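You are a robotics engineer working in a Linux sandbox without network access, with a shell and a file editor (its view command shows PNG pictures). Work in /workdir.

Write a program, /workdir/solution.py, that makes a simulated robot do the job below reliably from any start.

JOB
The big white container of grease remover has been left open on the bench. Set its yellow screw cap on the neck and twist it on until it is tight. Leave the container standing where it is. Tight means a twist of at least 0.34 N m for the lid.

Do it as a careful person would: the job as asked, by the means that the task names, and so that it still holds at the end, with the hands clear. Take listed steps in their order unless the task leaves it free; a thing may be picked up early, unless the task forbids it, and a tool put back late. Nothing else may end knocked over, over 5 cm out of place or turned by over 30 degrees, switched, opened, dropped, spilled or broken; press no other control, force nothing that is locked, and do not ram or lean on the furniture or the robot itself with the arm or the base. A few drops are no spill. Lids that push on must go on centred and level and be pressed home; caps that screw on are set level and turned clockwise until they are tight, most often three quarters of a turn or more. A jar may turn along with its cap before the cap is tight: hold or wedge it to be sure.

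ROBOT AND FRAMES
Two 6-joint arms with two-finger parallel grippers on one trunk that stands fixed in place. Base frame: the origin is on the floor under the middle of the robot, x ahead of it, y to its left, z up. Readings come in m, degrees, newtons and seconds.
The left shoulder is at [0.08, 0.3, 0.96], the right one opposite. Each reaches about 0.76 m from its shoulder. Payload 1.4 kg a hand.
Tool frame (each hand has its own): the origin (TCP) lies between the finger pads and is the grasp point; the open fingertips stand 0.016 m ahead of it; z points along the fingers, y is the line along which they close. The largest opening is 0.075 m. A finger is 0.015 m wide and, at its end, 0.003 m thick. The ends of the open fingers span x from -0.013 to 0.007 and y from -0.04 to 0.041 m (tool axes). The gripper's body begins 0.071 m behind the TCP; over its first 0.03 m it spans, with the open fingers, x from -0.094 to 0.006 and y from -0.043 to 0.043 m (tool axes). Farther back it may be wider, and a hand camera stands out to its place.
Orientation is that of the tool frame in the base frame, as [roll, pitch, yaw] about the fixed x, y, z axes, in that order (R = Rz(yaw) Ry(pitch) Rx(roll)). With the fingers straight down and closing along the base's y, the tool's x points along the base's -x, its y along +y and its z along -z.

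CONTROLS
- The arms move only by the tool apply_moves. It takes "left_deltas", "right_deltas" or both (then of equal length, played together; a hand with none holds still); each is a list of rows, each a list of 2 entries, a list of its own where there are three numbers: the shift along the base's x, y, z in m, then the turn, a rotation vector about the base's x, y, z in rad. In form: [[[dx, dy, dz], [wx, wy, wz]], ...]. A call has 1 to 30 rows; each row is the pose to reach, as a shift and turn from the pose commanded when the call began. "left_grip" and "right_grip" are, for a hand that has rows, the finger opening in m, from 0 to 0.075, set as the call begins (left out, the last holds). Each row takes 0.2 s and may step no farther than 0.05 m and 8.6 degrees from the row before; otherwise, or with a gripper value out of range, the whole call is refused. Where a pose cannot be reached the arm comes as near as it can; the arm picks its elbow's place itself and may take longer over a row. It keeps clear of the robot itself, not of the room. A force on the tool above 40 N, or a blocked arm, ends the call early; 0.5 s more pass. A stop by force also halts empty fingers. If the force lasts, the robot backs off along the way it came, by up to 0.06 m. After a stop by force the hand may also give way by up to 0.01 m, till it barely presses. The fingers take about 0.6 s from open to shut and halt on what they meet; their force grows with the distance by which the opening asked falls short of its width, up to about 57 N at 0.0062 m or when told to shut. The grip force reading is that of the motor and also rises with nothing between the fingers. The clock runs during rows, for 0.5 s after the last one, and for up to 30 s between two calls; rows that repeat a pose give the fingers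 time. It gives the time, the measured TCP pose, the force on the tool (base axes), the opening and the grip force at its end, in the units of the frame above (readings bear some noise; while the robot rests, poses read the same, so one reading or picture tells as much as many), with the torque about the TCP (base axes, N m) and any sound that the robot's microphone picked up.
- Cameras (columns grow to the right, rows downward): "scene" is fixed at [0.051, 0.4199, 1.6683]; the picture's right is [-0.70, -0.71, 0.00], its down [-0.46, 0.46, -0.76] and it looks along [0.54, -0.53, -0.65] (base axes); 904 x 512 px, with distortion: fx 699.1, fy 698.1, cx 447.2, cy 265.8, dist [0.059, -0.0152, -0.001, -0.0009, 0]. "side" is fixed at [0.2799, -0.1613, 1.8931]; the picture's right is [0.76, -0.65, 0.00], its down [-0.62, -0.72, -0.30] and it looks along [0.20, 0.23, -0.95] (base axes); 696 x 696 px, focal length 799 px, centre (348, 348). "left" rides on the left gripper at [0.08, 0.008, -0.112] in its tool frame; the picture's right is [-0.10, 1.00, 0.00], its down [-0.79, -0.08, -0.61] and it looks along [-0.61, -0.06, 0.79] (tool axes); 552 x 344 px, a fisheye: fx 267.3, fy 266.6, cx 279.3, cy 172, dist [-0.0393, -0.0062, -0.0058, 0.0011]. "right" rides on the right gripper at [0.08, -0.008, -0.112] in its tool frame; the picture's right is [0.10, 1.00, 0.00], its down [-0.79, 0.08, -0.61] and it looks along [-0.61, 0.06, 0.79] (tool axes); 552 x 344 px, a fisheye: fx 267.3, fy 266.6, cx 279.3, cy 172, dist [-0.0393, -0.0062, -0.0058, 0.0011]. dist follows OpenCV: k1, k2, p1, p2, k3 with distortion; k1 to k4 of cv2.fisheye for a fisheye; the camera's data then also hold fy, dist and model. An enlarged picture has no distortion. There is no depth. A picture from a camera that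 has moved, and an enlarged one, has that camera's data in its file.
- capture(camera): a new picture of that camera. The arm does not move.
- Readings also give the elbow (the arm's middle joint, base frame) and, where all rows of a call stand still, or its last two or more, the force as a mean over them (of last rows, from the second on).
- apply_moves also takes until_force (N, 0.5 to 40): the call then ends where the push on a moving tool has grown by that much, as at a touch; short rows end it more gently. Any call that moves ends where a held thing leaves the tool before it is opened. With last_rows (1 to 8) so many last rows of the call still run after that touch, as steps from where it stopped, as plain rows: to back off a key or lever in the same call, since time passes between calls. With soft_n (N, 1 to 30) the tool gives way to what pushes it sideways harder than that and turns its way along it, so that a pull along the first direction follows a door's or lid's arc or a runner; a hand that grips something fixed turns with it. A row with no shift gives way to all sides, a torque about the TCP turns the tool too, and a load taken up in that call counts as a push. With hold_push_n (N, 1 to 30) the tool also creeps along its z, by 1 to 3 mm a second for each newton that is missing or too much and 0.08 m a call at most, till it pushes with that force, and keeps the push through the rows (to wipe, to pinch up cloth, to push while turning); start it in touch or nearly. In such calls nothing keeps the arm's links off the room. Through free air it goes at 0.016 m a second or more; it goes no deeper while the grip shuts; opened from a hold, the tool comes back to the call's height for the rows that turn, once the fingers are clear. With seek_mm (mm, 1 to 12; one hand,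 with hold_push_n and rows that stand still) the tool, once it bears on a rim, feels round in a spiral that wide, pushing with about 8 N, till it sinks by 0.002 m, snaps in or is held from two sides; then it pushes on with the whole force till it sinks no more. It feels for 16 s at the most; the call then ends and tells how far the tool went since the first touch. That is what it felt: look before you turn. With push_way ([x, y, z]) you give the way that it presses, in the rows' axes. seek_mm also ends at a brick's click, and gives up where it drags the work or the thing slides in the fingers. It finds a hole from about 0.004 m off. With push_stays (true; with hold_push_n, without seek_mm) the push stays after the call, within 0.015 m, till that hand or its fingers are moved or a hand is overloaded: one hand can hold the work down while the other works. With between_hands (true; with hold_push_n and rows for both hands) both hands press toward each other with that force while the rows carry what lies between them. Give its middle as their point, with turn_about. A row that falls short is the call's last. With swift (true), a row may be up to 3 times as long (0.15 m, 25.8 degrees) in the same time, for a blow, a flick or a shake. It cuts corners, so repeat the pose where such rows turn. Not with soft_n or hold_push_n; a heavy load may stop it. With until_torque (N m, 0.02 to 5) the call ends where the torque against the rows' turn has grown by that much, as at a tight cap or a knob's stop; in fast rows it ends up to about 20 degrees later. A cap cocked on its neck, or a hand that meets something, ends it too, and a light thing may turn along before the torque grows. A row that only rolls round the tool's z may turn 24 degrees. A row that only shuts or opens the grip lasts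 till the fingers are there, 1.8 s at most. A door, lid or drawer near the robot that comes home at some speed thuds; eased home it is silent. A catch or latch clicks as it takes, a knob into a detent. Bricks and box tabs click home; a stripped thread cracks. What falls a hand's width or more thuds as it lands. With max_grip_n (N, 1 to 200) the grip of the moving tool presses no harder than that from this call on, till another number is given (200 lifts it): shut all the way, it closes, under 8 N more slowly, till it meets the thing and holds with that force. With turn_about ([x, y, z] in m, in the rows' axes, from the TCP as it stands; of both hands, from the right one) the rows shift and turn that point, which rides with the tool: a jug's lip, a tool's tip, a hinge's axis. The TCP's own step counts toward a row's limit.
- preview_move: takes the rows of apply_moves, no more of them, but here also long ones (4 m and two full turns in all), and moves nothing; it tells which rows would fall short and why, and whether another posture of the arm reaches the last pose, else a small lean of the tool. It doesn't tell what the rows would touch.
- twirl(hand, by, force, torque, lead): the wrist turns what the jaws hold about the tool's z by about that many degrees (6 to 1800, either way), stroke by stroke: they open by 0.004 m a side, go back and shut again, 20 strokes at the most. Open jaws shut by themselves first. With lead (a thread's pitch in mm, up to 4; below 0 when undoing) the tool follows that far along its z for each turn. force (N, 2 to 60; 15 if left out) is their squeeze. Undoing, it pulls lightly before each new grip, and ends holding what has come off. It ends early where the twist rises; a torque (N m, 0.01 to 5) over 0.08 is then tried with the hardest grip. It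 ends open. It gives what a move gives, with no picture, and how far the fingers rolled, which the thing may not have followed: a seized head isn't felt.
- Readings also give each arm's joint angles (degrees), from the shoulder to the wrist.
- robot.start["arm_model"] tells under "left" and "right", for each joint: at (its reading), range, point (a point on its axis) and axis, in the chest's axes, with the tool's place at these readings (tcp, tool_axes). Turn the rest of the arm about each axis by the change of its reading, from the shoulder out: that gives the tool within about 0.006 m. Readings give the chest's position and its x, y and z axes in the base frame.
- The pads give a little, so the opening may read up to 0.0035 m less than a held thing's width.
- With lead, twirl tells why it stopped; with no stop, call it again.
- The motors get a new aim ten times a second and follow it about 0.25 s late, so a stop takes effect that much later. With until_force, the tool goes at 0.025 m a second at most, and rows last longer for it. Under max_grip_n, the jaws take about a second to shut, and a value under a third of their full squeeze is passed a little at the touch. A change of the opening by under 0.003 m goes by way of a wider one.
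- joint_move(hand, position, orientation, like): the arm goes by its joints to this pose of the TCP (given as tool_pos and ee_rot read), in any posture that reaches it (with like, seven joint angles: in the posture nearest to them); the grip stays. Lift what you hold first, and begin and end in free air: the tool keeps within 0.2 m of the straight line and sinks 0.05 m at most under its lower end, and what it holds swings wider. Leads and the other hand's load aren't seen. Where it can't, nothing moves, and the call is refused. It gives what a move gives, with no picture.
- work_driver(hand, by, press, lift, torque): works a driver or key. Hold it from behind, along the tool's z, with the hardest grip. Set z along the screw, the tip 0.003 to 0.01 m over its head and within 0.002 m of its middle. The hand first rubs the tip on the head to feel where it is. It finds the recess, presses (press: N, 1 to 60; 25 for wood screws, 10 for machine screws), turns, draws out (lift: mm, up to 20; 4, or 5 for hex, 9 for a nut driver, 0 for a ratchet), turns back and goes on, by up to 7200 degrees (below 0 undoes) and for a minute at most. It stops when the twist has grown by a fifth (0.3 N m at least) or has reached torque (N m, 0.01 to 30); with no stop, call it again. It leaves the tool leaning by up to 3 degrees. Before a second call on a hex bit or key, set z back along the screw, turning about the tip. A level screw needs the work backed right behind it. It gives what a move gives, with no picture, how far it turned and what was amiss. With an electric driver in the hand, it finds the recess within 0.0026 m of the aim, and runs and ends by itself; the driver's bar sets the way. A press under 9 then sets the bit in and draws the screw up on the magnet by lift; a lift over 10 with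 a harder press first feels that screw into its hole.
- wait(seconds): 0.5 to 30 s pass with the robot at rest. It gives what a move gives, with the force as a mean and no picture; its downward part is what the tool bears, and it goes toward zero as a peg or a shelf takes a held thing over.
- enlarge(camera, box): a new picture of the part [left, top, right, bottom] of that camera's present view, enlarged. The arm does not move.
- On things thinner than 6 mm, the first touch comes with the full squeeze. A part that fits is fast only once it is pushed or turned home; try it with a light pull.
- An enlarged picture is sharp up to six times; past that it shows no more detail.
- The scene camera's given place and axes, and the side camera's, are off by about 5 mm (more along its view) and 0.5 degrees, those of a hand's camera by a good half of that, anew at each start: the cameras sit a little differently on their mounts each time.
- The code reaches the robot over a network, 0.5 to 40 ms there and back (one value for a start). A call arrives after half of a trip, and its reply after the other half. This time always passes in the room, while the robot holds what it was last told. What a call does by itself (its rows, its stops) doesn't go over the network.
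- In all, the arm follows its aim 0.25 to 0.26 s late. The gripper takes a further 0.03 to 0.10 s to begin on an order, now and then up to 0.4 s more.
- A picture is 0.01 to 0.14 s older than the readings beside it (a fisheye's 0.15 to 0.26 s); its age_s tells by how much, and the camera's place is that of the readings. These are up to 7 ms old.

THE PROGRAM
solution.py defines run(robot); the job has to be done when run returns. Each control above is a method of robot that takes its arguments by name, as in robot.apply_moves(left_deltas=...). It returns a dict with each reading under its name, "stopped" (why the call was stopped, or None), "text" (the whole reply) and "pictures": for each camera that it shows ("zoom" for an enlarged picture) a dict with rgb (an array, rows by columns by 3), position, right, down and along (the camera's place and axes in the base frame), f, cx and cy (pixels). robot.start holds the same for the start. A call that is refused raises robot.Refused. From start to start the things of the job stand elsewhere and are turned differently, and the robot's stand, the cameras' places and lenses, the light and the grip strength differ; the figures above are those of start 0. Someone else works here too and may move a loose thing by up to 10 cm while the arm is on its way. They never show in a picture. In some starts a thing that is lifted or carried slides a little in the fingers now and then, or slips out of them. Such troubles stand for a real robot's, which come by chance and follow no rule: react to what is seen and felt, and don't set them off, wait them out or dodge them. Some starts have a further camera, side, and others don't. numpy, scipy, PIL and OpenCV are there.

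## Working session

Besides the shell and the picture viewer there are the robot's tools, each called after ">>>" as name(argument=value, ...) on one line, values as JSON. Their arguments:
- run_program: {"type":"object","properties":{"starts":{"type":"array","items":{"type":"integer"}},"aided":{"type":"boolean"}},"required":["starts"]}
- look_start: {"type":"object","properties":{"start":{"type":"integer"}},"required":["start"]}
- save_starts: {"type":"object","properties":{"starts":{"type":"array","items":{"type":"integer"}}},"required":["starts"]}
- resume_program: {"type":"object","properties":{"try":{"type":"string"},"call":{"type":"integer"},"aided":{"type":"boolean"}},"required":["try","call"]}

Start 0 reads:
time_s: 0.0
left_tool_pos: [0.3972, 0.2999, 0.8853]
left_ee_rot: [-179.6, 0.1, 179.8]
left_contact_force: [0.2, -0.5, 0.1]
left_moment: [0.01, 0.05, 0.06]
left_grip_width: 0.0751
left_gripper_force: 0.0
left_joint angles: [-0.1, 26.7, 0.0, 93.2, 60.0, 89.6, -0.3]
left_elbow: [0.199, 0.3001, 1.1961]
right_tool_pos: [0.3974, -0.3003, 0.8843]
right_ee_rot: [-179.6, 0.1, -179.6]
right_contact_force: [0.5, 0.0, -0.3]
right_moment: [0.01, 0.0, -0.03]
right_grip_width: 0.0751
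right_gripper_force: 0.2
right_joint angles: [0.1, 26.8, 0.0, 93.3, 59.9, 90.4, -0.3]
right_elbow: [0.1992, -0.3001, 1.1959]
chest position: [-0.0001, 0.0002, 0.9601]
chest axes: [[1.0, 0.0, 0.0], [0.0, 1.0, 0.0], [0.0, 0.0, 1.0]]
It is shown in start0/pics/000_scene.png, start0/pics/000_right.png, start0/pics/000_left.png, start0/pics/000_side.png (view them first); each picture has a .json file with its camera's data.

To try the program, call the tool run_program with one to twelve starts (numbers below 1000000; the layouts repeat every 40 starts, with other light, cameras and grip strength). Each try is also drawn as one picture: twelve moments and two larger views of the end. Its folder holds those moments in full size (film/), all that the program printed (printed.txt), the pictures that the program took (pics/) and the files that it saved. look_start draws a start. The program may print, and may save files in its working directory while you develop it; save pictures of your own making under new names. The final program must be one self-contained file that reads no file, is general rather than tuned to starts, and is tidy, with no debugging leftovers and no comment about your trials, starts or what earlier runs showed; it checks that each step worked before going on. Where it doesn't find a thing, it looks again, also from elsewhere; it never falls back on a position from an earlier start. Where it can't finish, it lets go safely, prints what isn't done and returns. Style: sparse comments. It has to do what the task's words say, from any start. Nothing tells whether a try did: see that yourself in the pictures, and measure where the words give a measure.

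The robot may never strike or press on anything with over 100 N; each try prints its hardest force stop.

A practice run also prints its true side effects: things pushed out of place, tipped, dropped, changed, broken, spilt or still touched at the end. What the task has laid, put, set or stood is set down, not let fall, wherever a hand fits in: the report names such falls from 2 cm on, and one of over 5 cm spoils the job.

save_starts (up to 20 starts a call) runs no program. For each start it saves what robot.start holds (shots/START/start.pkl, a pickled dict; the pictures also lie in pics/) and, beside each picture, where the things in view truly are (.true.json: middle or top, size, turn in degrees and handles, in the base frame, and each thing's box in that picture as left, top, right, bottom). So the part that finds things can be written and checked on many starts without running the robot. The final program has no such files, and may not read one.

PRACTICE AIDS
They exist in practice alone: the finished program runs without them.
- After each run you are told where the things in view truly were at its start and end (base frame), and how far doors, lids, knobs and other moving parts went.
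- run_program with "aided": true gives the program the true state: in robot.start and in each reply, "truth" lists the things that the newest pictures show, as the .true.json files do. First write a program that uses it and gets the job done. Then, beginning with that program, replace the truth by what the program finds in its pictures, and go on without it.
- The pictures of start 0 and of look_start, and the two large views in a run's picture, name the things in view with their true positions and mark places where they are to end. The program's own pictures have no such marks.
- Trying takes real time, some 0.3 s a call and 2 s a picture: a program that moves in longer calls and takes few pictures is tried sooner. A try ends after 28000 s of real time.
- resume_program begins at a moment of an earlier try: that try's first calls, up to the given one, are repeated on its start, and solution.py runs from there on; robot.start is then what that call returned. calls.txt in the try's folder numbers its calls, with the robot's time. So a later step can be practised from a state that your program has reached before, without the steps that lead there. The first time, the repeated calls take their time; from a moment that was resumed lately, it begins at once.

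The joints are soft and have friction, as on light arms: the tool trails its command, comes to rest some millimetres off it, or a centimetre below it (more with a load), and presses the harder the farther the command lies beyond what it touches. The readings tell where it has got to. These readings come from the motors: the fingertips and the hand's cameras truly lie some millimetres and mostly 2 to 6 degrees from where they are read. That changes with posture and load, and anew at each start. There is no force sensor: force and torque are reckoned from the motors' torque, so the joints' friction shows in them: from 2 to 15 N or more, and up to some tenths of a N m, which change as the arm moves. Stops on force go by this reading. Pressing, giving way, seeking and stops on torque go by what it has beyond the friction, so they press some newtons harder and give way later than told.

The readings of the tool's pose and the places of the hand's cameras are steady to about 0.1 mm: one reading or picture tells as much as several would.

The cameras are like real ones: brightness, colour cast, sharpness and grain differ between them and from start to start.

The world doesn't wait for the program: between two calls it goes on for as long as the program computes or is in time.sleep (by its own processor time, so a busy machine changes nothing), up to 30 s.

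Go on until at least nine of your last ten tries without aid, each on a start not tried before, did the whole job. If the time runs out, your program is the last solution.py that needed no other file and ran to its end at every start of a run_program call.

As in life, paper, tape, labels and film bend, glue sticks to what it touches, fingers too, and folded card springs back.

```bash
cd /workdir; ls -laR . | head -50; cat start0/pics/*.json; nproc; free -g; python3 -c "import cv2, numpy, scipy, sys; print(cv2.__version__, numpy.__version__, scipy.__version__, sys.version)"
```

```text
.:
total 16
drwxr-xr-x  4 agent agent 4096 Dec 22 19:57 .
drwxr-xr-x 22 root  root  4096 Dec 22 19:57 ..
drwxr-xr-x  2 agent agent 4096 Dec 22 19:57 pics
drwxr-xr-x  3 agent agent 4096 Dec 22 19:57 start0

./pics:
total 8
drwxr-xr-x 2 agent agent 4096 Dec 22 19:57 .
drwxr-xr-x 4 agent agent 4096 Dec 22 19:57 ..

./start0:
total 12
drwxr-xr-x 3 agent agent 4096 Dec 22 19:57 .
drwxr-xr-x 4 agent agent 4096 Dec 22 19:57 ..
drwxr-xr-x 2 agent agent 4096 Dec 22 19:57 pics

./start0/pics:
total 1988
drwxr-xr-x 2 agent agent   4096 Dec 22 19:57 .
drwxr-xr-x 3 agent agent   4096 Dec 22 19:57 ..
-rw-r--r-- 1 agent agent    277 Jan  1  1970 000_left.json
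-rw-r--r-- 1 agent agent 265692 Jan  1  1970 000_left.png
-rw-r--r-- 1 agent agent    275 Jan  1  1970 000_right.json
-rw-r--r-- 1 agent agent 219517 Jan  1  1970 000_right.png
-rw-r--r-- 1 agent agent    274 Jan  1  1970 000_scene.json
-rw-r--r-- 1 agent agent 719185 Jan  1  1970 000_scene.png
-rw-r--r-- 1 agent agent    199 Jan  1  1970 000_side.json
-rw-r--r-- 1 agent agent 799334 Jan  1  1970 000_side.png
{"position": [0.3178, 0.3087, 0.997], "right": [0.1006, 0.9949, -0.0066], "down": [0.7864, -0.0754, 0.6131], "along": [0.6095, -0.0669, -0.7899], "f": 267.3, "cx": 279.3, "cy": 172.0, "fy": 266.6, "dist": [-0.0393, -0.0062, -0.0058, 0.0011], "model": "fisheye", "age_s": 0.207}{"position": [0.3168, -0.309, 0.9965], "right": [-0.1052, 0.9944, -0.0066], "down": [0.786, 0.0872, 0.612], "along": [0.6092, 0.0592, -0.7908], "f": 267.3, "cx": 279.3, "cy": 172.0, "fy": 266.6, "dist": [-0.0393, -0.0062, -0.0058, 0.0011], "model": "fisheye", "age_s": 0.237}{"position": [0.051, 0.4199, 1.6683], "right": [-0.7029, -0.7113, 0.0], "down": [-0.464, 0.4586, -0.7579], "along": [0.539, -0.5327, -0.6524], "f": 699.1, "cx": 447.2, "cy": 265.8, "fy": 698.1, "dist": [0.059, -0.0152, -0.001, -0.0009, 0], "model": "radial", "age_s": 0.041}{"position": [0.2799, -0.1613, 1.8931], "right": [0.7579, -0.6524, 0.0], "down": [-0.6216, -0.7222, -0.3033], "along": [0.1978, 0.2298, -0.9529], "f": 799.2, "cx": 348.0, "cy": 348.0, "age_s": 0.032}2
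               total        used        free      shared  buff/cache   available
Mem:               3           0           3           0           0           3
Swap:              0           0           0
4.12.0 2.3.5 1.16.1 3.13.15 (main, Aug  5 2026, 12:25:43) [GCC 15.3.0]
```

View /workdir/start0/pics/000_scene.png

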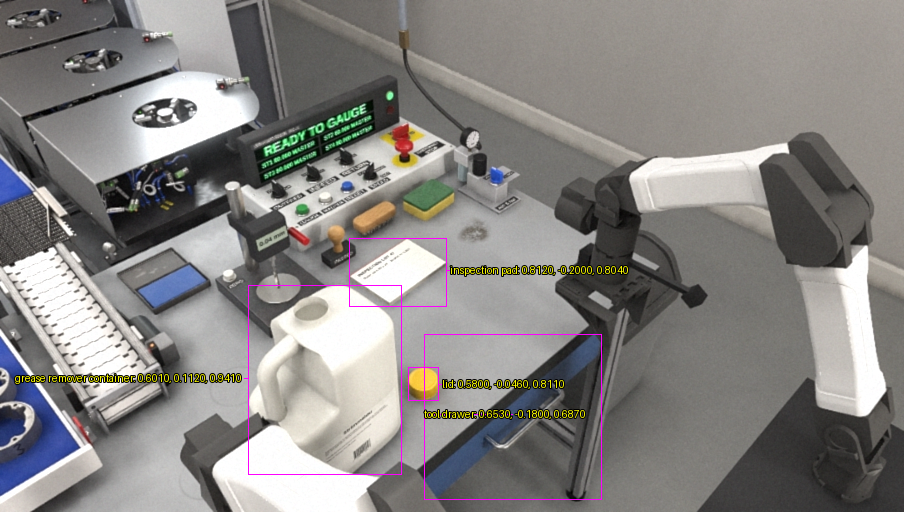

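View /workdir/start0/pics/000_side.png

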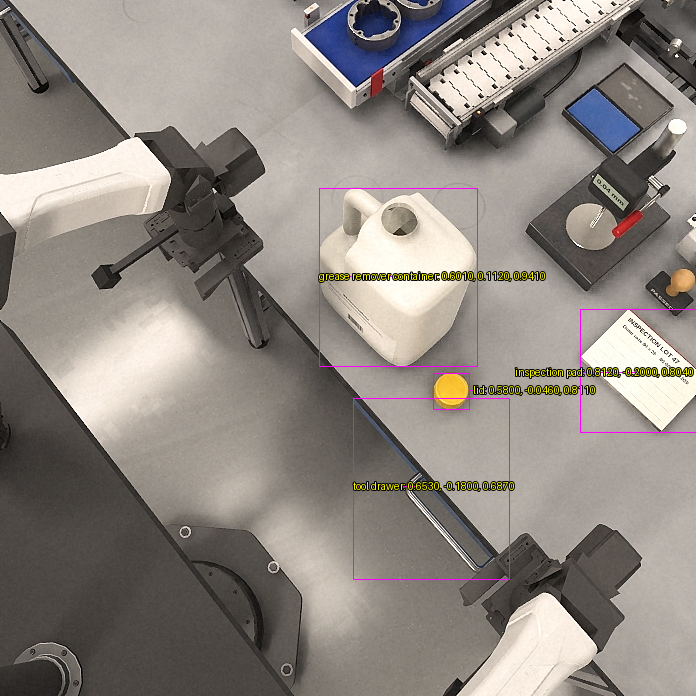

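View /workdir/start0/pics/000_left.png

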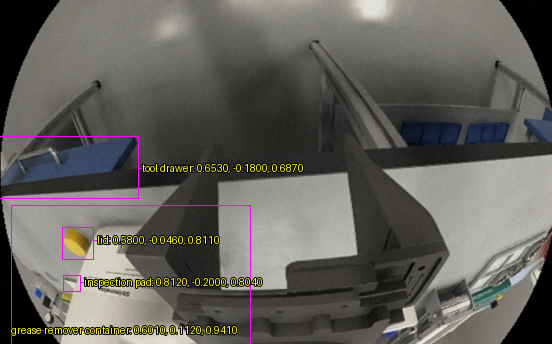

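View /workdir/start0/pics/000_right.png

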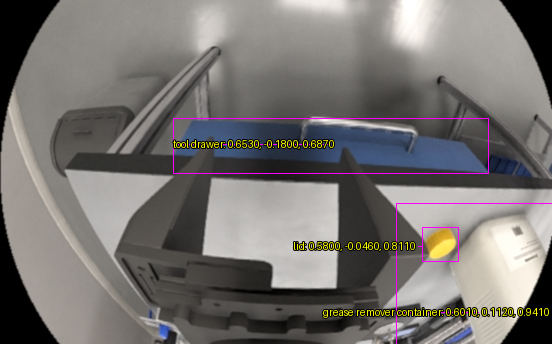

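>>> save_starts(starts=[0,1,2,3,4,5,6,7,8,9,10,11,12,13,14,15,16,17,18,19])

```text
shots/0: start.pkl, pics/000_scene.true.json, pics/000_right.true.json, pics/000_left.true.json, pics/000_side.true.json
shots/1: start.pkl, pics/000_scene.true.json, pics/000_right.true.json, pics/000_left.true.json, pics/000_side.true.json
shots/2: start.pkl, pics/000_scene.true.json, pics/000_right.true.json, pics/000_left.true.json, pics/000_side.true.json
shots/3: start.pkl, pics/000_scene.true.json, pics/000_right.true.json, pics/000_left.true.json, pics/000_side.true.json
shots/4: start.pkl, pics/000_scene.true.json, pics/000_right.true.json, pics/000_left.true.json, pics/000_side.true.json
shots/5: start.pkl, pics/000_scene.true.json, pics/000_right.true.json, pics/000_left.true.json, pics/000_side.true.json
shots/6: start.pkl, pics/000_scene.true.json, pics/000_right.true.json, pics/000_left.true.json, pics/000_side.true.json
shots/7: start.pkl, pics/000_scene.true.json, pics/000_right.true.json, pics/000_left.true.json, pics/000_side.true.json
shots/8: start.pkl, pics/000_scene.true.json, pics/000_right.true.json, pics/000_left.true.json, pics/000_side.true.json
shots/9: start.pkl, pics/000_scene.true.json, pics/000_right.true.json, pics/000_left.true.json, pics/000_side.true.json
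shots/10: start.pkl, pics/000_scene.true.json, pics/000_right.true.json, pics/000_left.true.json, pics/000_side.true.json
shots/11: start.pkl, pics/000_scene.true.json, pics/000_right.true.json, pics/000_left.true.json, pics/000_side.true.json
shots/12: start.pkl, pics/000_scene.true.json, pics/000_right.true.json, pics/000_left.true.json, pics/000_side.true.json
shots/13: start.pkl, pics/000_scene.true.json, pics/000_right.true.json, pics/000_left.true.json, pics/000_side.true.json
shots/14: start.pkl, pics/000_scene.true.json, pics/000_right.true.json, pics/000_left.true.json, pics/000_side.true.json
shots/15: start.pkl, pics/000_scene.true.json, pics/000_right.true.json, pics/000_left.true.json, pics/000_side.true.json
shots/16: start.pkl, pics/000_scene.true.json, pics/000_right.true.json, pics/000_left.true.json, pics/000_side.true.json
shots/17: start.pkl, pics/000_scene.true.json, pics/000_right.true.json, pics/000_left.true.json, pics/000_side.true.json
shots/18: start.pkl, pics/000_scene.true.json, pics/000_right.true.json, pics/000_left.true.json, pics/000_side.true.json
shots/19: start.pkl, pics/000_scene.true.json, pics/000_right.true.json, pics/000_left.true.json, pics/000_side.true.json
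```

```bash
cd /workdir; ls shots/0 shots/0/pics shots/1/pics; cat shots/0/pics/*.true.json; python3 -c "
import pickle
s=pickle.load(open('shots/0/start.pkl','rb'))
for k,v in s.items():
    if k=='pictures':
        for c,p in v.items(): print(c,{kk:(vv if kk!='rgb' else vv.shape) for kk,vv in p.items()})
    else: print(k,repr(v))
"
```

```text
shots/0:
pics
start.pkl

shots/0/pics:
000_left.json
000_left.png
000_left.true.json
000_right.json
000_right.png
000_right.true.json
000_scene.json
000_scene.png
000_scene.true.json
000_side.json
000_side.png
000_side.true.json

shots/1/pics:
000_left.json
000_left.png
000_left.true.json
000_right.json
000_right.png
000_right.true.json
000_scene.json
000_scene.png
000_scene.true.json
000_side.json
000_side.png
000_side.true.json
{"time_s": 0.0, "things": [{"name": "grease remover container", "centre": [0.601, 0.112, 0.941], "size": [0.185, 0.128, 0.283], "yaw": 92.0, "tilt": 0, "foot_top_z": [0.8, 1.083], "handles": [[0.598, 0.189, 0.982]], "box": [11, 205, 250, 452]}, {"name": "lid", "centre": [0.58, -0.046, 0.811], "size": [0.048, 0.048, 0.022], "yaw": -90.0, "tilt": 0, "foot_top_z": [0.8, 0.822], "box": [62, 227, 93, 259]}, {"name": "tool drawer", "centre": [0.653, -0.18, 0.687], "handles": [[0.457, -0.18, 0.705]], "moves": "slides", "axis": [-1.0, 0.0, 0.0], "now": 0.0, "shut_open": [0.0, 0.36], "box": [-2, 136, 138, 198]}, {"name": "inspection pad", "centre": [0.812, -0.2, 0.804], "size": [0.148, 0.105, 0.009], "yaw": -87.0, "tilt": 0, "foot_top_z": [0.8, 0.809], "box": [63, 275, 80, 291]}]}{"time_s": 0.0, "things": [{"name": "grease remover container", "centre": [0.601, 0.112, 0.941], "size": [0.185, 0.128, 0.283], "yaw": 92.0, "tilt": 0, "foot_top_z": [0.8, 1.083], "handles": [[0.598, 0.189, 0.982]], "box": [396, 203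, 560, 417]}, {"name": "lid", "centre": [0.58, -0.046, 0.811], "size": [0.048, 0.048, 0.022], "yaw": -90.0, "tilt": 0, "foot_top_z": [0.8, 0.822], "box": [422, 227, 458, 261]}, {"name": "tool drawer", "centre": [0.653, -0.18, 0.687], "handles": [[0.457, -0.18, 0.705]], "moves": "slides", "axis": [-1.0, 0.0, 0.0], "now": 0.0, "shut_open": [0.0, 0.36], "box": [173, 118, 488, 173]}, {"name": "inspection pad", "centre": [0.812, -0.2, 0.804], "size": [0.148, 0.105, 0.009], "yaw": -87.0, "tilt": 0, "foot_top_z": [0.8, 0.809]}]}{"time_s": 0.0, "things": [{"name": "grease remover container", "centre": [0.601, 0.112, 0.941], "size": [0.185, 0.128, 0.283], "yaw": 92.0, "tilt": 0, "foot_top_z": [0.8, 1.083], "handles": [[0.598, 0.189, 0.982]], "box": [248, 285, 401, 474]}, {"name": "lid", "centre": [0.58, -0.046, 0.811], "size": [0.048, 0.048, 0.022], "yaw": -90.0, "tilt": 0, "foot_top_z": [0.8, 0.822], "box": [408, 367, 438, 400]}, {"name": "tool drawer", "centre": [0.653, -0.18, 0.687], "handles": [[0.457, -0.18, 0.705]], "moves": "slides", "axis": [-1.0, 0.0, 0.0], "now": 0.0, "shut_open": [0.0, 0.36], "box": [424, 334, 601, 499]}, {"name": "inspection pad", "centre": [0.812, -0.2, 0.804], "size": [0.148, 0.105, 0.009], "yaw": -87.0, "tilt": 0, "foot_top_z": [0.8, 0.809], "box": [349, 238, 446, 306]}]}{"time_s": 0.0, "things": [{"name": "grease remover container", "centre": [0.601, 0.112, 0.941], "size": [0.185, 0.128, 0.283], "yaw": 92.0, "tilt": 0, "foot_top_z": [0.8, 1.083], "handles": [[0.598, 0.189, 0.982]], "box": [319, 188, 477, 366]}, {"name": "lid", "centre": [0.58, -0.046, 0.811], "size": [0.048, 0.048, 0.022], "yaw": -90.0, "tilt": 0, "foot_top_z": [0.8, 0.822], "box": [433, 373, 469, 409]}, {"name": "tool drawer", "centre": [0.653, -0.18, 0.687], "handles": [[0.457,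 -0.18, 0.705]], "moves": "slides", "axis": [-1.0, 0.0, 0.0], "now": 0.0, "shut_open": [0.0, 0.36], "box": [353, 398, 509, 579]}, {"name": "inspection pad", "centre": [0.812, -0.2, 0.804], "size": [0.148, 0.105, 0.009], "yaw": -87.0, "tilt": 0, "foot_top_z": [0.8, 0.809], "box": [580, 309, 696, 432]}]}stopped None
text 'time_s: 0.0\nleft_tool_pos: [0.3972, 0.2999, 0.8853]\nleft_ee_rot: [-179.6, 0.1, 179.8]\nleft_contact_force: [0.2, -0.5, 0.1]\nleft_moment: [0.01, 0.05, 0.06]\nleft_grip_width: 0.0751\nleft_gripper_force: 0.0\nleft_joint angles: [-0.1, 26.7, 0.0, 93.2, 60.0, 89.6, -0.3]\nleft_elbow: [0.199, 0.3001, 1.1961]\nright_tool_pos: [0.3974, -0.3003, 0.8843]\nright_ee_rot: [-179.6, 0.1, -179.6]\nright_contact_force: [0.5, 0.0, -0.3]\nright_moment: [0.01, 0.0, -0.03]\nright_grip_width: 0.0751\nright_gripper_force: 0.2\nright_joint angles: [0.1, 26.8, 0.0, 93.3, 59.9, 90.4, -0.3]\nright_elbow: [0.1992, -0.3001, 1.1959]\nchest position: [-0.0001, 0.0002, 0.9601]\nchest axes: [[1.0, 0.0, 0.0], [0.0, 1.0, 0.0], [0.0, 0.0, 1.0]]'
time_s 0.0
left_tool_pos [0.3972, 0.2999, 0.8853]
left_ee_rot [-179.6, 0.1, 179.8]
left_contact_force [0.2, -0.5, 0.1]
left_moment [0.01, 0.05, 0.06]
left_grip_width 0.0751
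left_gripper_force 0.0
left_joint angles [-0.1, 26.7, 0.0, 93.2, 60.0, 89.6, -0.3]
left_elbow [0.199, 0.3001, 1.1961]
right_tool_pos [0.3974, -0.3003, 0.8843]
right_ee_rot [-179.6, 0.1, -179.6]
right_contact_force [0.5, 0.0, -0.3]
right_moment [0.01, 0.0, -0.03]
right_grip_width 0.0751
right_gripper_force 0.2
right_joint angles [0.1, 26.8, 0.0, 93.3, 59.9, 90.4, -0.3]
right_elbow [0.1992, -0.3001, 1.1959]
chest position [-0.0001, 0.0002, 0.9601]
chest axes [[1.0, 0.0, 0.0], [0.0, 1.0, 0.0], [0.0, 0.0, 1.0]]
scene {'position': array([0.051 , 0.4199, 1.6683]), 'right': array([-0.7029, -0.7113,  0.    ]), 'down': array([-0.464 ,  0.4586, -0.7579]), 'along': array([ 0.539 , -0.5327, -0.6524]), 'f': 699.1, 'cx': 447.2, 'cy': 265.8, 'fy': 698.1, 'dist': array([ 0.059 , -0.0152, -0.001 , -0.0009,  0.    ]), 'model': 'radial', 'age_s': 0.041, 'rgb': (512, 904, 3)}
right {'position': array([ 0.3168, -0.309 ,  0.9965]), 'right': array([-0.1052,  0.9944, -0.0066]), 'down': array([0.786 , 0.0872, 0.612 ]), 'along': array([ 0.6092,  0.0592, -0.7908]), 'f': 267.3, 'cx': 279.3, 'cy': 172.0, 'fy': 266.6, 'dist': array([-0.0393, -0.0062, -0.0058,  0.0011]), 'model': 'fisheye', 'age_s': 0.237, 'rgb': (344, 552, 3)}
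left {'position': array([0.3178, 0.3087, 0.997 ]), 'right': array([ 0.1006,  0.9949, -0.0066]), 'down': array([ 0.7864, -0.0754,  0.6131]), 'along': array([ 0.6095, -0.0669, -0.7899]), 'f': 267.3, 'cx': 279.3, 'cy': 172.0, 'fy': 266.6, 'dist': array([-0.0393, -0.0062, -0.0058,  0.0011]), 'model': 'fisheye', 'age_s': 0.207, 'rgb': (344, 552, 3)}
side {'position': array([ 0.2799, -0.1613,  1.8931]), 'right': array([ 0.7579, -0.6524,  0.    ]), 'down': array([-0.6216, -0.7222, -0.3033]), 'along': array([ 0.1978,  0.2298, -0.9529]), 'f': 799.2, 'cx': 348.0, 'cy': 348.0, 'age_s': 0.032, 'rgb': (696, 696, 3)}
arm_model {'left': {'at': [-0.12, 26.74, 0.0, 93.18, 60.02, 89.61, -0.35], 'range': [[-148.0, 173.0], [-88.0, 118.0], [0.0, 0.0], [2.0, 175.0], [-88.0, 88.0], [2.0, 178.0], [-118.0, 118.0]], 'point': [[0.06, 0.3, -0.0409], [0.08, 0.3, 0.0], [0.08, 0.3, 0.0], [0.1988, 0.3003, 0.2358], [0.441, 0.3008, 0.1656], [0.4806, 0.3009, 0.0916], [0.4412, 0.3006, 0.0563]], 'axis': [[0.0, 0.0, -1.0], [-0.0021, 1.0, 0.0], [0.0, 0.0, 0.0], [-0.0021, 1.0, 0.0], [-0.0021, 1.0, 0.0], [1.0, 0.0021, 0.001], [-0.001, 0.0067, 1.0]], 'slides': [False, False, False, False, False, False, False], 'tcp': [0.3973, 0.2999, -0.0748], 'tool_axes': [[-1.0, 0.004, -0.0011], [0.004, 1.0, -0.0067], [0.001, -0.0067, -1.0]]}, 'right': {'at': [0.12, 26.8, 0.0, 93.28, 59.86, 90.36, -0.29], 'range': [[-148.0, 173.0], [-88.0, 118.0], [0.0, 0.0], [2.0, 175.0], [-88.0, 88.0], [2.0, 178.0], [-118.0, 118.0]], 'point': [[0.06, -0.3, -0.0409], [0.08, -0.2999, 0.0], [0.08, -0.2999, 0.0], [0.199, -0.2997, 0.2357], [0.4411, -0.2992, 0.1648], [0.4807, -0.2991, 0.0908], [0.4412, -0.2994, 0.0555]], 'axis': [[0.0, 0.0, 1.0], [-0.0021, 1.0, 0.0], [0.0, 0.0, 0.0], [-0.0021, 1.0, 0.0], [-0.0021, 1.0, 0.0], [-1.0, -0.0021, -0.001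], [0.001, -0.0063, -1.0]], 'slides': [False, False, False, False, False, False, False], 'tcp': [0.3973, -0.3006, -0.0756], 'tool_axes': [[-1.0, -0.0072, -0.001], [-0.0072, 1.0, -0.0063], [0.001, -0.0063, -1.0]]}}
```

```bash
cd /workdir; mkdir -p dev; cat > dev/summ.py <<'E'
import pickle, json, glob, sys, numpy as np, cv2, os
rows=[]
for i in sorted(int(d) for d in os.listdir('shots')):
    s=pickle.load(open(f'shots/{i}/start.pkl','rb'))
    T={}
    for f in glob.glob(f'shots/{i}/pics/*.true.json'):
        for t in json.load(open(f))['things']: T[t['name']]=t
    c=T.get('grease remover container'); l=T.get('lid')
    print(i, list(s['pictures']), 'cont',c['centre'],c['size'],c['yaw'],c['foot_top_z'],c['handles'],'lid',l and (l['centre'],l['size']), 'dr', T.get('tool drawer',{}).get('handles'), s['left_tool_pos'], s['chest position'])
    print('    ',s['pictures']['scene']['position'],s['pictures']['scene']['along'],s['pictures']['scene']['f'], [k for k in T])
E
python3 dev/summ.py
python3 - <<'E'
import cv2, numpy as np
for name,rng in (('a',range(0,10)),('b',range(10,20))):
    ims=[cv2.resize(cv2.imread(f'/workdir/shots/{i}/pics/000_scene.png'),(678,384),interpolation=cv2.INTER_AREA) for i in rng]
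    for im,i in zip(ims,rng): cv2.putText(im,str(i),(10,30),0,1,(0,0,255),2)
    ims+= [np.zeros_like(ims[0])]*2
    cv2.imwrite(f'/workdir/dev/m_{name}.png',np.vstack([np.hstack(ims[k:k+3]) for k in range(0,12,3)]))
E
```

```text
0 ['scene', 'right', 'left', 'side'] cont [0.601, 0.112, 0.941] [0.185, 0.128, 0.283] 92.0 [0.8, 1.083] [[0.598, 0.189, 0.982]] lid ([0.58, -0.046, 0.811], [0.048, 0.048, 0.022]) dr [[0.457, -0.18, 0.705]] [0.3972, 0.2999, 0.8853] [-0.0001, 0.0002, 0.9601]
     [0.051  0.4199 1.6683] [ 0.539  -0.5327 -0.6524] 699.1 ['grease remover container', 'lid', 'tool drawer', 'inspection pad']
1 ['scene', 'right', 'left', 'side'] cont [0.672, 0.284, 0.941] [0.185, 0.128, 0.283] 116.0 [0.8, 1.083] [[0.639, 0.353, 0.982]] lid ([0.63, 0.13, 0.811], [0.048, 0.048, 0.022]) dr [[0.507, -0.08, 0.705]] [0.3965, 0.3031, 0.887] [0.0001, -0.0, 0.9599]
     [ 1.6477 -0.1401  1.7292] [-0.8584  0.1528 -0.4897] 699.1 ['grease remover container', 'lid', 'tool drawer']
2 ['scene', 'right', 'left', 'side'] cont [0.695, 0.095, 0.941] [0.185, 0.128, 0.283] -58.0 [0.8, 1.083] [[0.736, 0.03, 0.982]] lid ([0.619, -0.14, 0.811], [0.048, 0.048, 0.022]) dr [[0.557, -0.18, 0.705]] [0.3971, 0.3034, 0.8868] [0.0, 0.0002, 0.96]
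     [0.2844 0.5047 1.7436] [ 0.2635 -0.4992 -0.8254] 583.8 ['grease remover container', 'lid', 'tool drawer']
3 ['scene', 'right', 'left', 'side'] cont [0.702, 0.258, 0.941] [0.185, 0.128, 0.283] 83.0 [0.8, 1.083] [[0.711, 0.334, 0.982]] lid ([0.58, 0.051, 0.811], [0.048, 0.048, 0.022]) dr [[0.457, -0.18, 0.705]] [0.3964, 0.3016, 0.8849] [-0.0, 0.0, 0.9602]
     [ 0.2372 -0.6562  1.5453] [ 0.3072  0.7529 -0.582 ] 456.3 ['grease remover container', 'lid', 'tool drawer', 'inspection pad']
4 ['scene', 'right', 'left', 'side'] cont [0.744, 0.12, 0.941] [0.185, 0.128, 0.283] 173.0 [0.8, 1.083] [[0.668, 0.129, 0.982]] lid ([0.667, -0.09, 0.811], [0.048, 0.048, 0.022]) dr [[0.507, -0.13, 0.705]] [0.3962, 0.2996, 0.8867] [-0.0001, 0.0002, 0.96]
     [ 1.1977 -0.3294  1.6829] [-0.6559  0.3935 -0.6441] 699.1 ['grease remover container', 'lid', 'tool drawer']
5 ['scene', 'right', 'left', 'side'] cont [0.754, 0.102, 0.941] [0.185, 0.128, 0.283] 78.0 [0.8, 1.083] [[0.77, 0.177, 0.982]] lid ([0.63, 0.033, 0.811], [0.048, 0.048, 0.022]) dr [[0.507, -0.13, 0.705]] [0.399, 0.2975, 0.8846] [-0.0001, 0.0001, 0.96]
     [0.1547 0.485  1.674 ] [ 0.4327 -0.514  -0.7407] 518.2 ['grease remover container', 'lid', 'tool drawer']
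6 ['scene', 'right', 'left', 'side'] cont [0.64, 0.129, 0.941] [0.185, 0.128, 0.283] -160.0 [0.8, 1.083] [[0.568, 0.102, 0.982]] lid ([0.661, -0.09, 0.811], [0.048, 0.048, 0.022]) dr [[0.457, -0.13, 0.705]] [0.3942, 0.2992, 0.8896] [-0.0, -0.0001, 0.9599]
     [0.0532 0.4568 1.6149] [ 0.5111 -0.5109 -0.6912] 550.2 ['grease remover container', 'lid', 'tool drawer', 'inspection pad']
7 ['scene', 'right', 'left', 'side'] cont [0.641, -0.022, 0.941] [0.185, 0.128, 0.283] 16.0 [0.8, 1.083] [[0.715, -0.001, 0.982]] lid ([0.58, -0.18, 0.811], [0.048, 0.048, 0.022]) dr [[0.457, -0.18, 0.705]] [0.3991, 0.3014, 0.8863] [0.0001, 0.0, 0.9599]
     [0.144  0.8668 1.8298] [ 0.2722 -0.6983 -0.662 ] 699.1 ['grease remover container', 'lid', 'tool drawer', 'inspection pad']
8 ['scene', 'right', 'left', 'side'] cont [0.601, 0.138, 0.941] [0.185, 0.128, 0.283] -62.0 [0.8, 1.083] [[0.637, 0.07, 0.982]] lid ([0.7, -0.09, 0.811], [0.048, 0.048, 0.022]) dr [[0.457, -0.13, 0.705]] [0.3978, 0.301, 0.8855] [-0.0001, -0.0002, 0.9598]
     [ 0.234  -0.5459  1.6737] [ 0.3075  0.6142 -0.7268] 477.7 ['grease remover container', 'tool drawer', 'lid', 'inspection pad']
9 ['scene', 'right', 'left', 'side'] cont [0.63, -0.05, 0.941] [0.185, 0.128, 0.283] -132.0 [0.8, 1.083] [[0.579, -0.107, 0.982]] lid ([0.63, -0.243, 0.811], [0.048, 0.048, 0.022]) dr [[0.507, -0.13, 0.705]] [0.3971, 0.2975, 0.8861] [0.0001, 0.0001, 0.9601]
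     [ 0.8947 -0.3695  1.7987] [-0.4571  0.3209 -0.8295] 688.5 ['grease remover container', 'lid', 'tool drawer']
10 ['scene', 'right', 'left', 'side'] cont [0.695, 0.166, 0.941] [0.185, 0.128, 0.283] -140.0 [0.8, 1.083] [[0.636, 0.117, 0.982]] lid ([0.63, -0.022, 0.811], [0.048, 0.048, 0.022]) dr [[0.507, -0.13, 0.705]] [0.3977, 0.2997, 0.8856] [-0.0001, 0.0, 0.9599]
     [-0.2977  0.806   2.1873] [ 0.4913 -0.4802 -0.7266] 699.1 ['grease remover container', 'lid', 'tool drawer']
11 ['scene', 'right', 'left', 'side'] cont [0.586, 0.285, 0.941] [0.185, 0.128, 0.283] 87.0 [0.8, 1.083] [[0.59, 0.362, 0.982]] lid ([0.63, 0.057, 0.811], [0.048, 0.048, 0.022]) dr [[0.507, -0.18, 0.705]] [0.3059, 0.2976, 0.8851] [-0.0, -0.0001, 0.96]
     [ 0.2507 -0.503   1.7352] [ 0.2215  0.6074 -0.7629] 442.1 ['grease remover container', 'tool drawer', 'lid']
12 ['scene', 'right', 'left', 'side'] cont [0.656, -0.075, 0.941] [0.185, 0.128, 0.283] -169.0 [0.8, 1.083] [[0.58, -0.09, 0.982]] lid ([0.68, -0.283, 0.811], [0.048, 0.048, 0.022]) dr [[0.557, -0.13, 0.705]] [0.3975, 0.2985, 0.8846] [-0.0, 0.0001, 0.9601]
     [ 0.1257 -0.3811  1.7313] [ 0.519   0.4148 -0.7474] 699.1 ['grease remover container', 'lid', 'tool drawer']
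13 ['scene', 'right', 'left', 'side'] cont [0.59, 0.006, 0.941] [0.185, 0.128, 0.283] -79.0 [0.8, 1.083] [[0.605, -0.07, 0.982]] lid ([0.63, -0.201, 0.811], [0.048, 0.048, 0.022]) dr [[0.507, -0.13, 0.705]] [0.3971, 0.3027, 0.8858] [-0.0, -0.0, 0.96]
     [ 0.0939 -0.4078  1.7124] [ 0.5055  0.4851 -0.7136] 699.1 ['grease remover container', 'lid', 'tool drawer']
14 ['scene', 'right', 'left', 'side'] cont [0.611, 0.083, 0.941] [0.185, 0.128, 0.283] -128.0 [0.8, 1.083] [[0.564, 0.022, 0.982]] lid ([0.54, -0.09, 0.811], [0.048, 0.048, 0.022]) dr [[0.457, -0.13, 0.705]] [0.3989, 0.2995, 0.8846] [-0.0001, -0.0001, 0.96]
     [ 0.1988 -0.4598  1.7309] [ 0.3345  0.514  -0.7899] 503.8 ['grease remover container', 'lid', 'tool drawer']
15 ['scene', 'right', 'left', 'side'] cont [0.68, 0.02, 0.941] [0.185, 0.128, 0.283] 103.0 [0.8, 1.083] [[0.663, 0.095, 0.982]] lid ([0.63, -0.146, 0.811], [0.048, 0.048, 0.022]) dr [[0.507, -0.13, 0.705]] [0.3972, 0.3012, 0.885] [0.0002, -0.0, 0.96]
     [ 0.2449 -0.5374  1.6938] [ 0.3528  0.5521 -0.7554] 501.4 ['grease remover container', 'lid', 'tool drawer']
16 ['scene', 'right', 'left', 'side'] cont [0.649, 0.123, 0.941] [0.185, 0.128, 0.283] -17.0 [0.8, 1.083] [[0.723, 0.1, 0.982]] lid ([0.665, -0.09, 0.811], [0.048, 0.048, 0.022]) dr [[0.507, -0.13, 0.705]] [0.3962, 0.2998, 0.8849] [-0.0001, -0.0001, 0.96]
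     [-0.0165  0.7591  1.8384] [ 0.416  -0.5983 -0.6849] 699.1 ['grease remover container', 'lid', 'tool drawer']
17 ['scene', 'right', 'left', 'side'] cont [0.631, -0.032, 0.941] [0.185, 0.128, 0.283] -46.0 [0.8, 1.083] [[0.685, -0.087, 0.982]] lid ([0.63, -0.188, 0.811], [0.048, 0.048, 0.022]) dr [[0.507, -0.13, 0.705]] [0.3962, 0.2977, 0.8854] [0.0001, 0.0002, 0.96]
     [0.1549 0.5756 1.5845] [ 0.3592 -0.6706 -0.6491] 493.6 ['grease remover container', 'lid', 'tool drawer']
18 ['scene', 'right', 'left', 'side'] cont [0.751, 0.104, 0.941] [0.185, 0.128, 0.283] -103.0 [0.8, 1.083] [[0.733, 0.029, 0.982]] lid ([0.665, -0.09, 0.811], [0.048, 0.048, 0.022]) dr [[0.507, -0.13, 0.705]] [0.3982, 0.3008, 0.8843] [0.0001, -0.0, 0.9601]
     [ 0.0986 -0.8992  1.7648] [ 0.3665  0.7175 -0.5924] 692.5 ['grease remover container', 'lid', 'tool drawer']
19 ['scene', 'right', 'left', 'side'] cont [0.69, 0.028, 0.941] [0.185, 0.128, 0.283] -167.0 [0.8, 1.083] [[0.615, 0.01, 0.982]] lid ([0.68, -0.213, 0.811], [0.048, 0.048, 0.022]) dr None [0.3969, 0.2997, 0.8855] [-0.0001, -0.0, 0.96]
     [ 0.2179 -0.5583  1.6555] [ 0.4037  0.5724 -0.7137] 492.2 ['grease remover container', 'lid']
```

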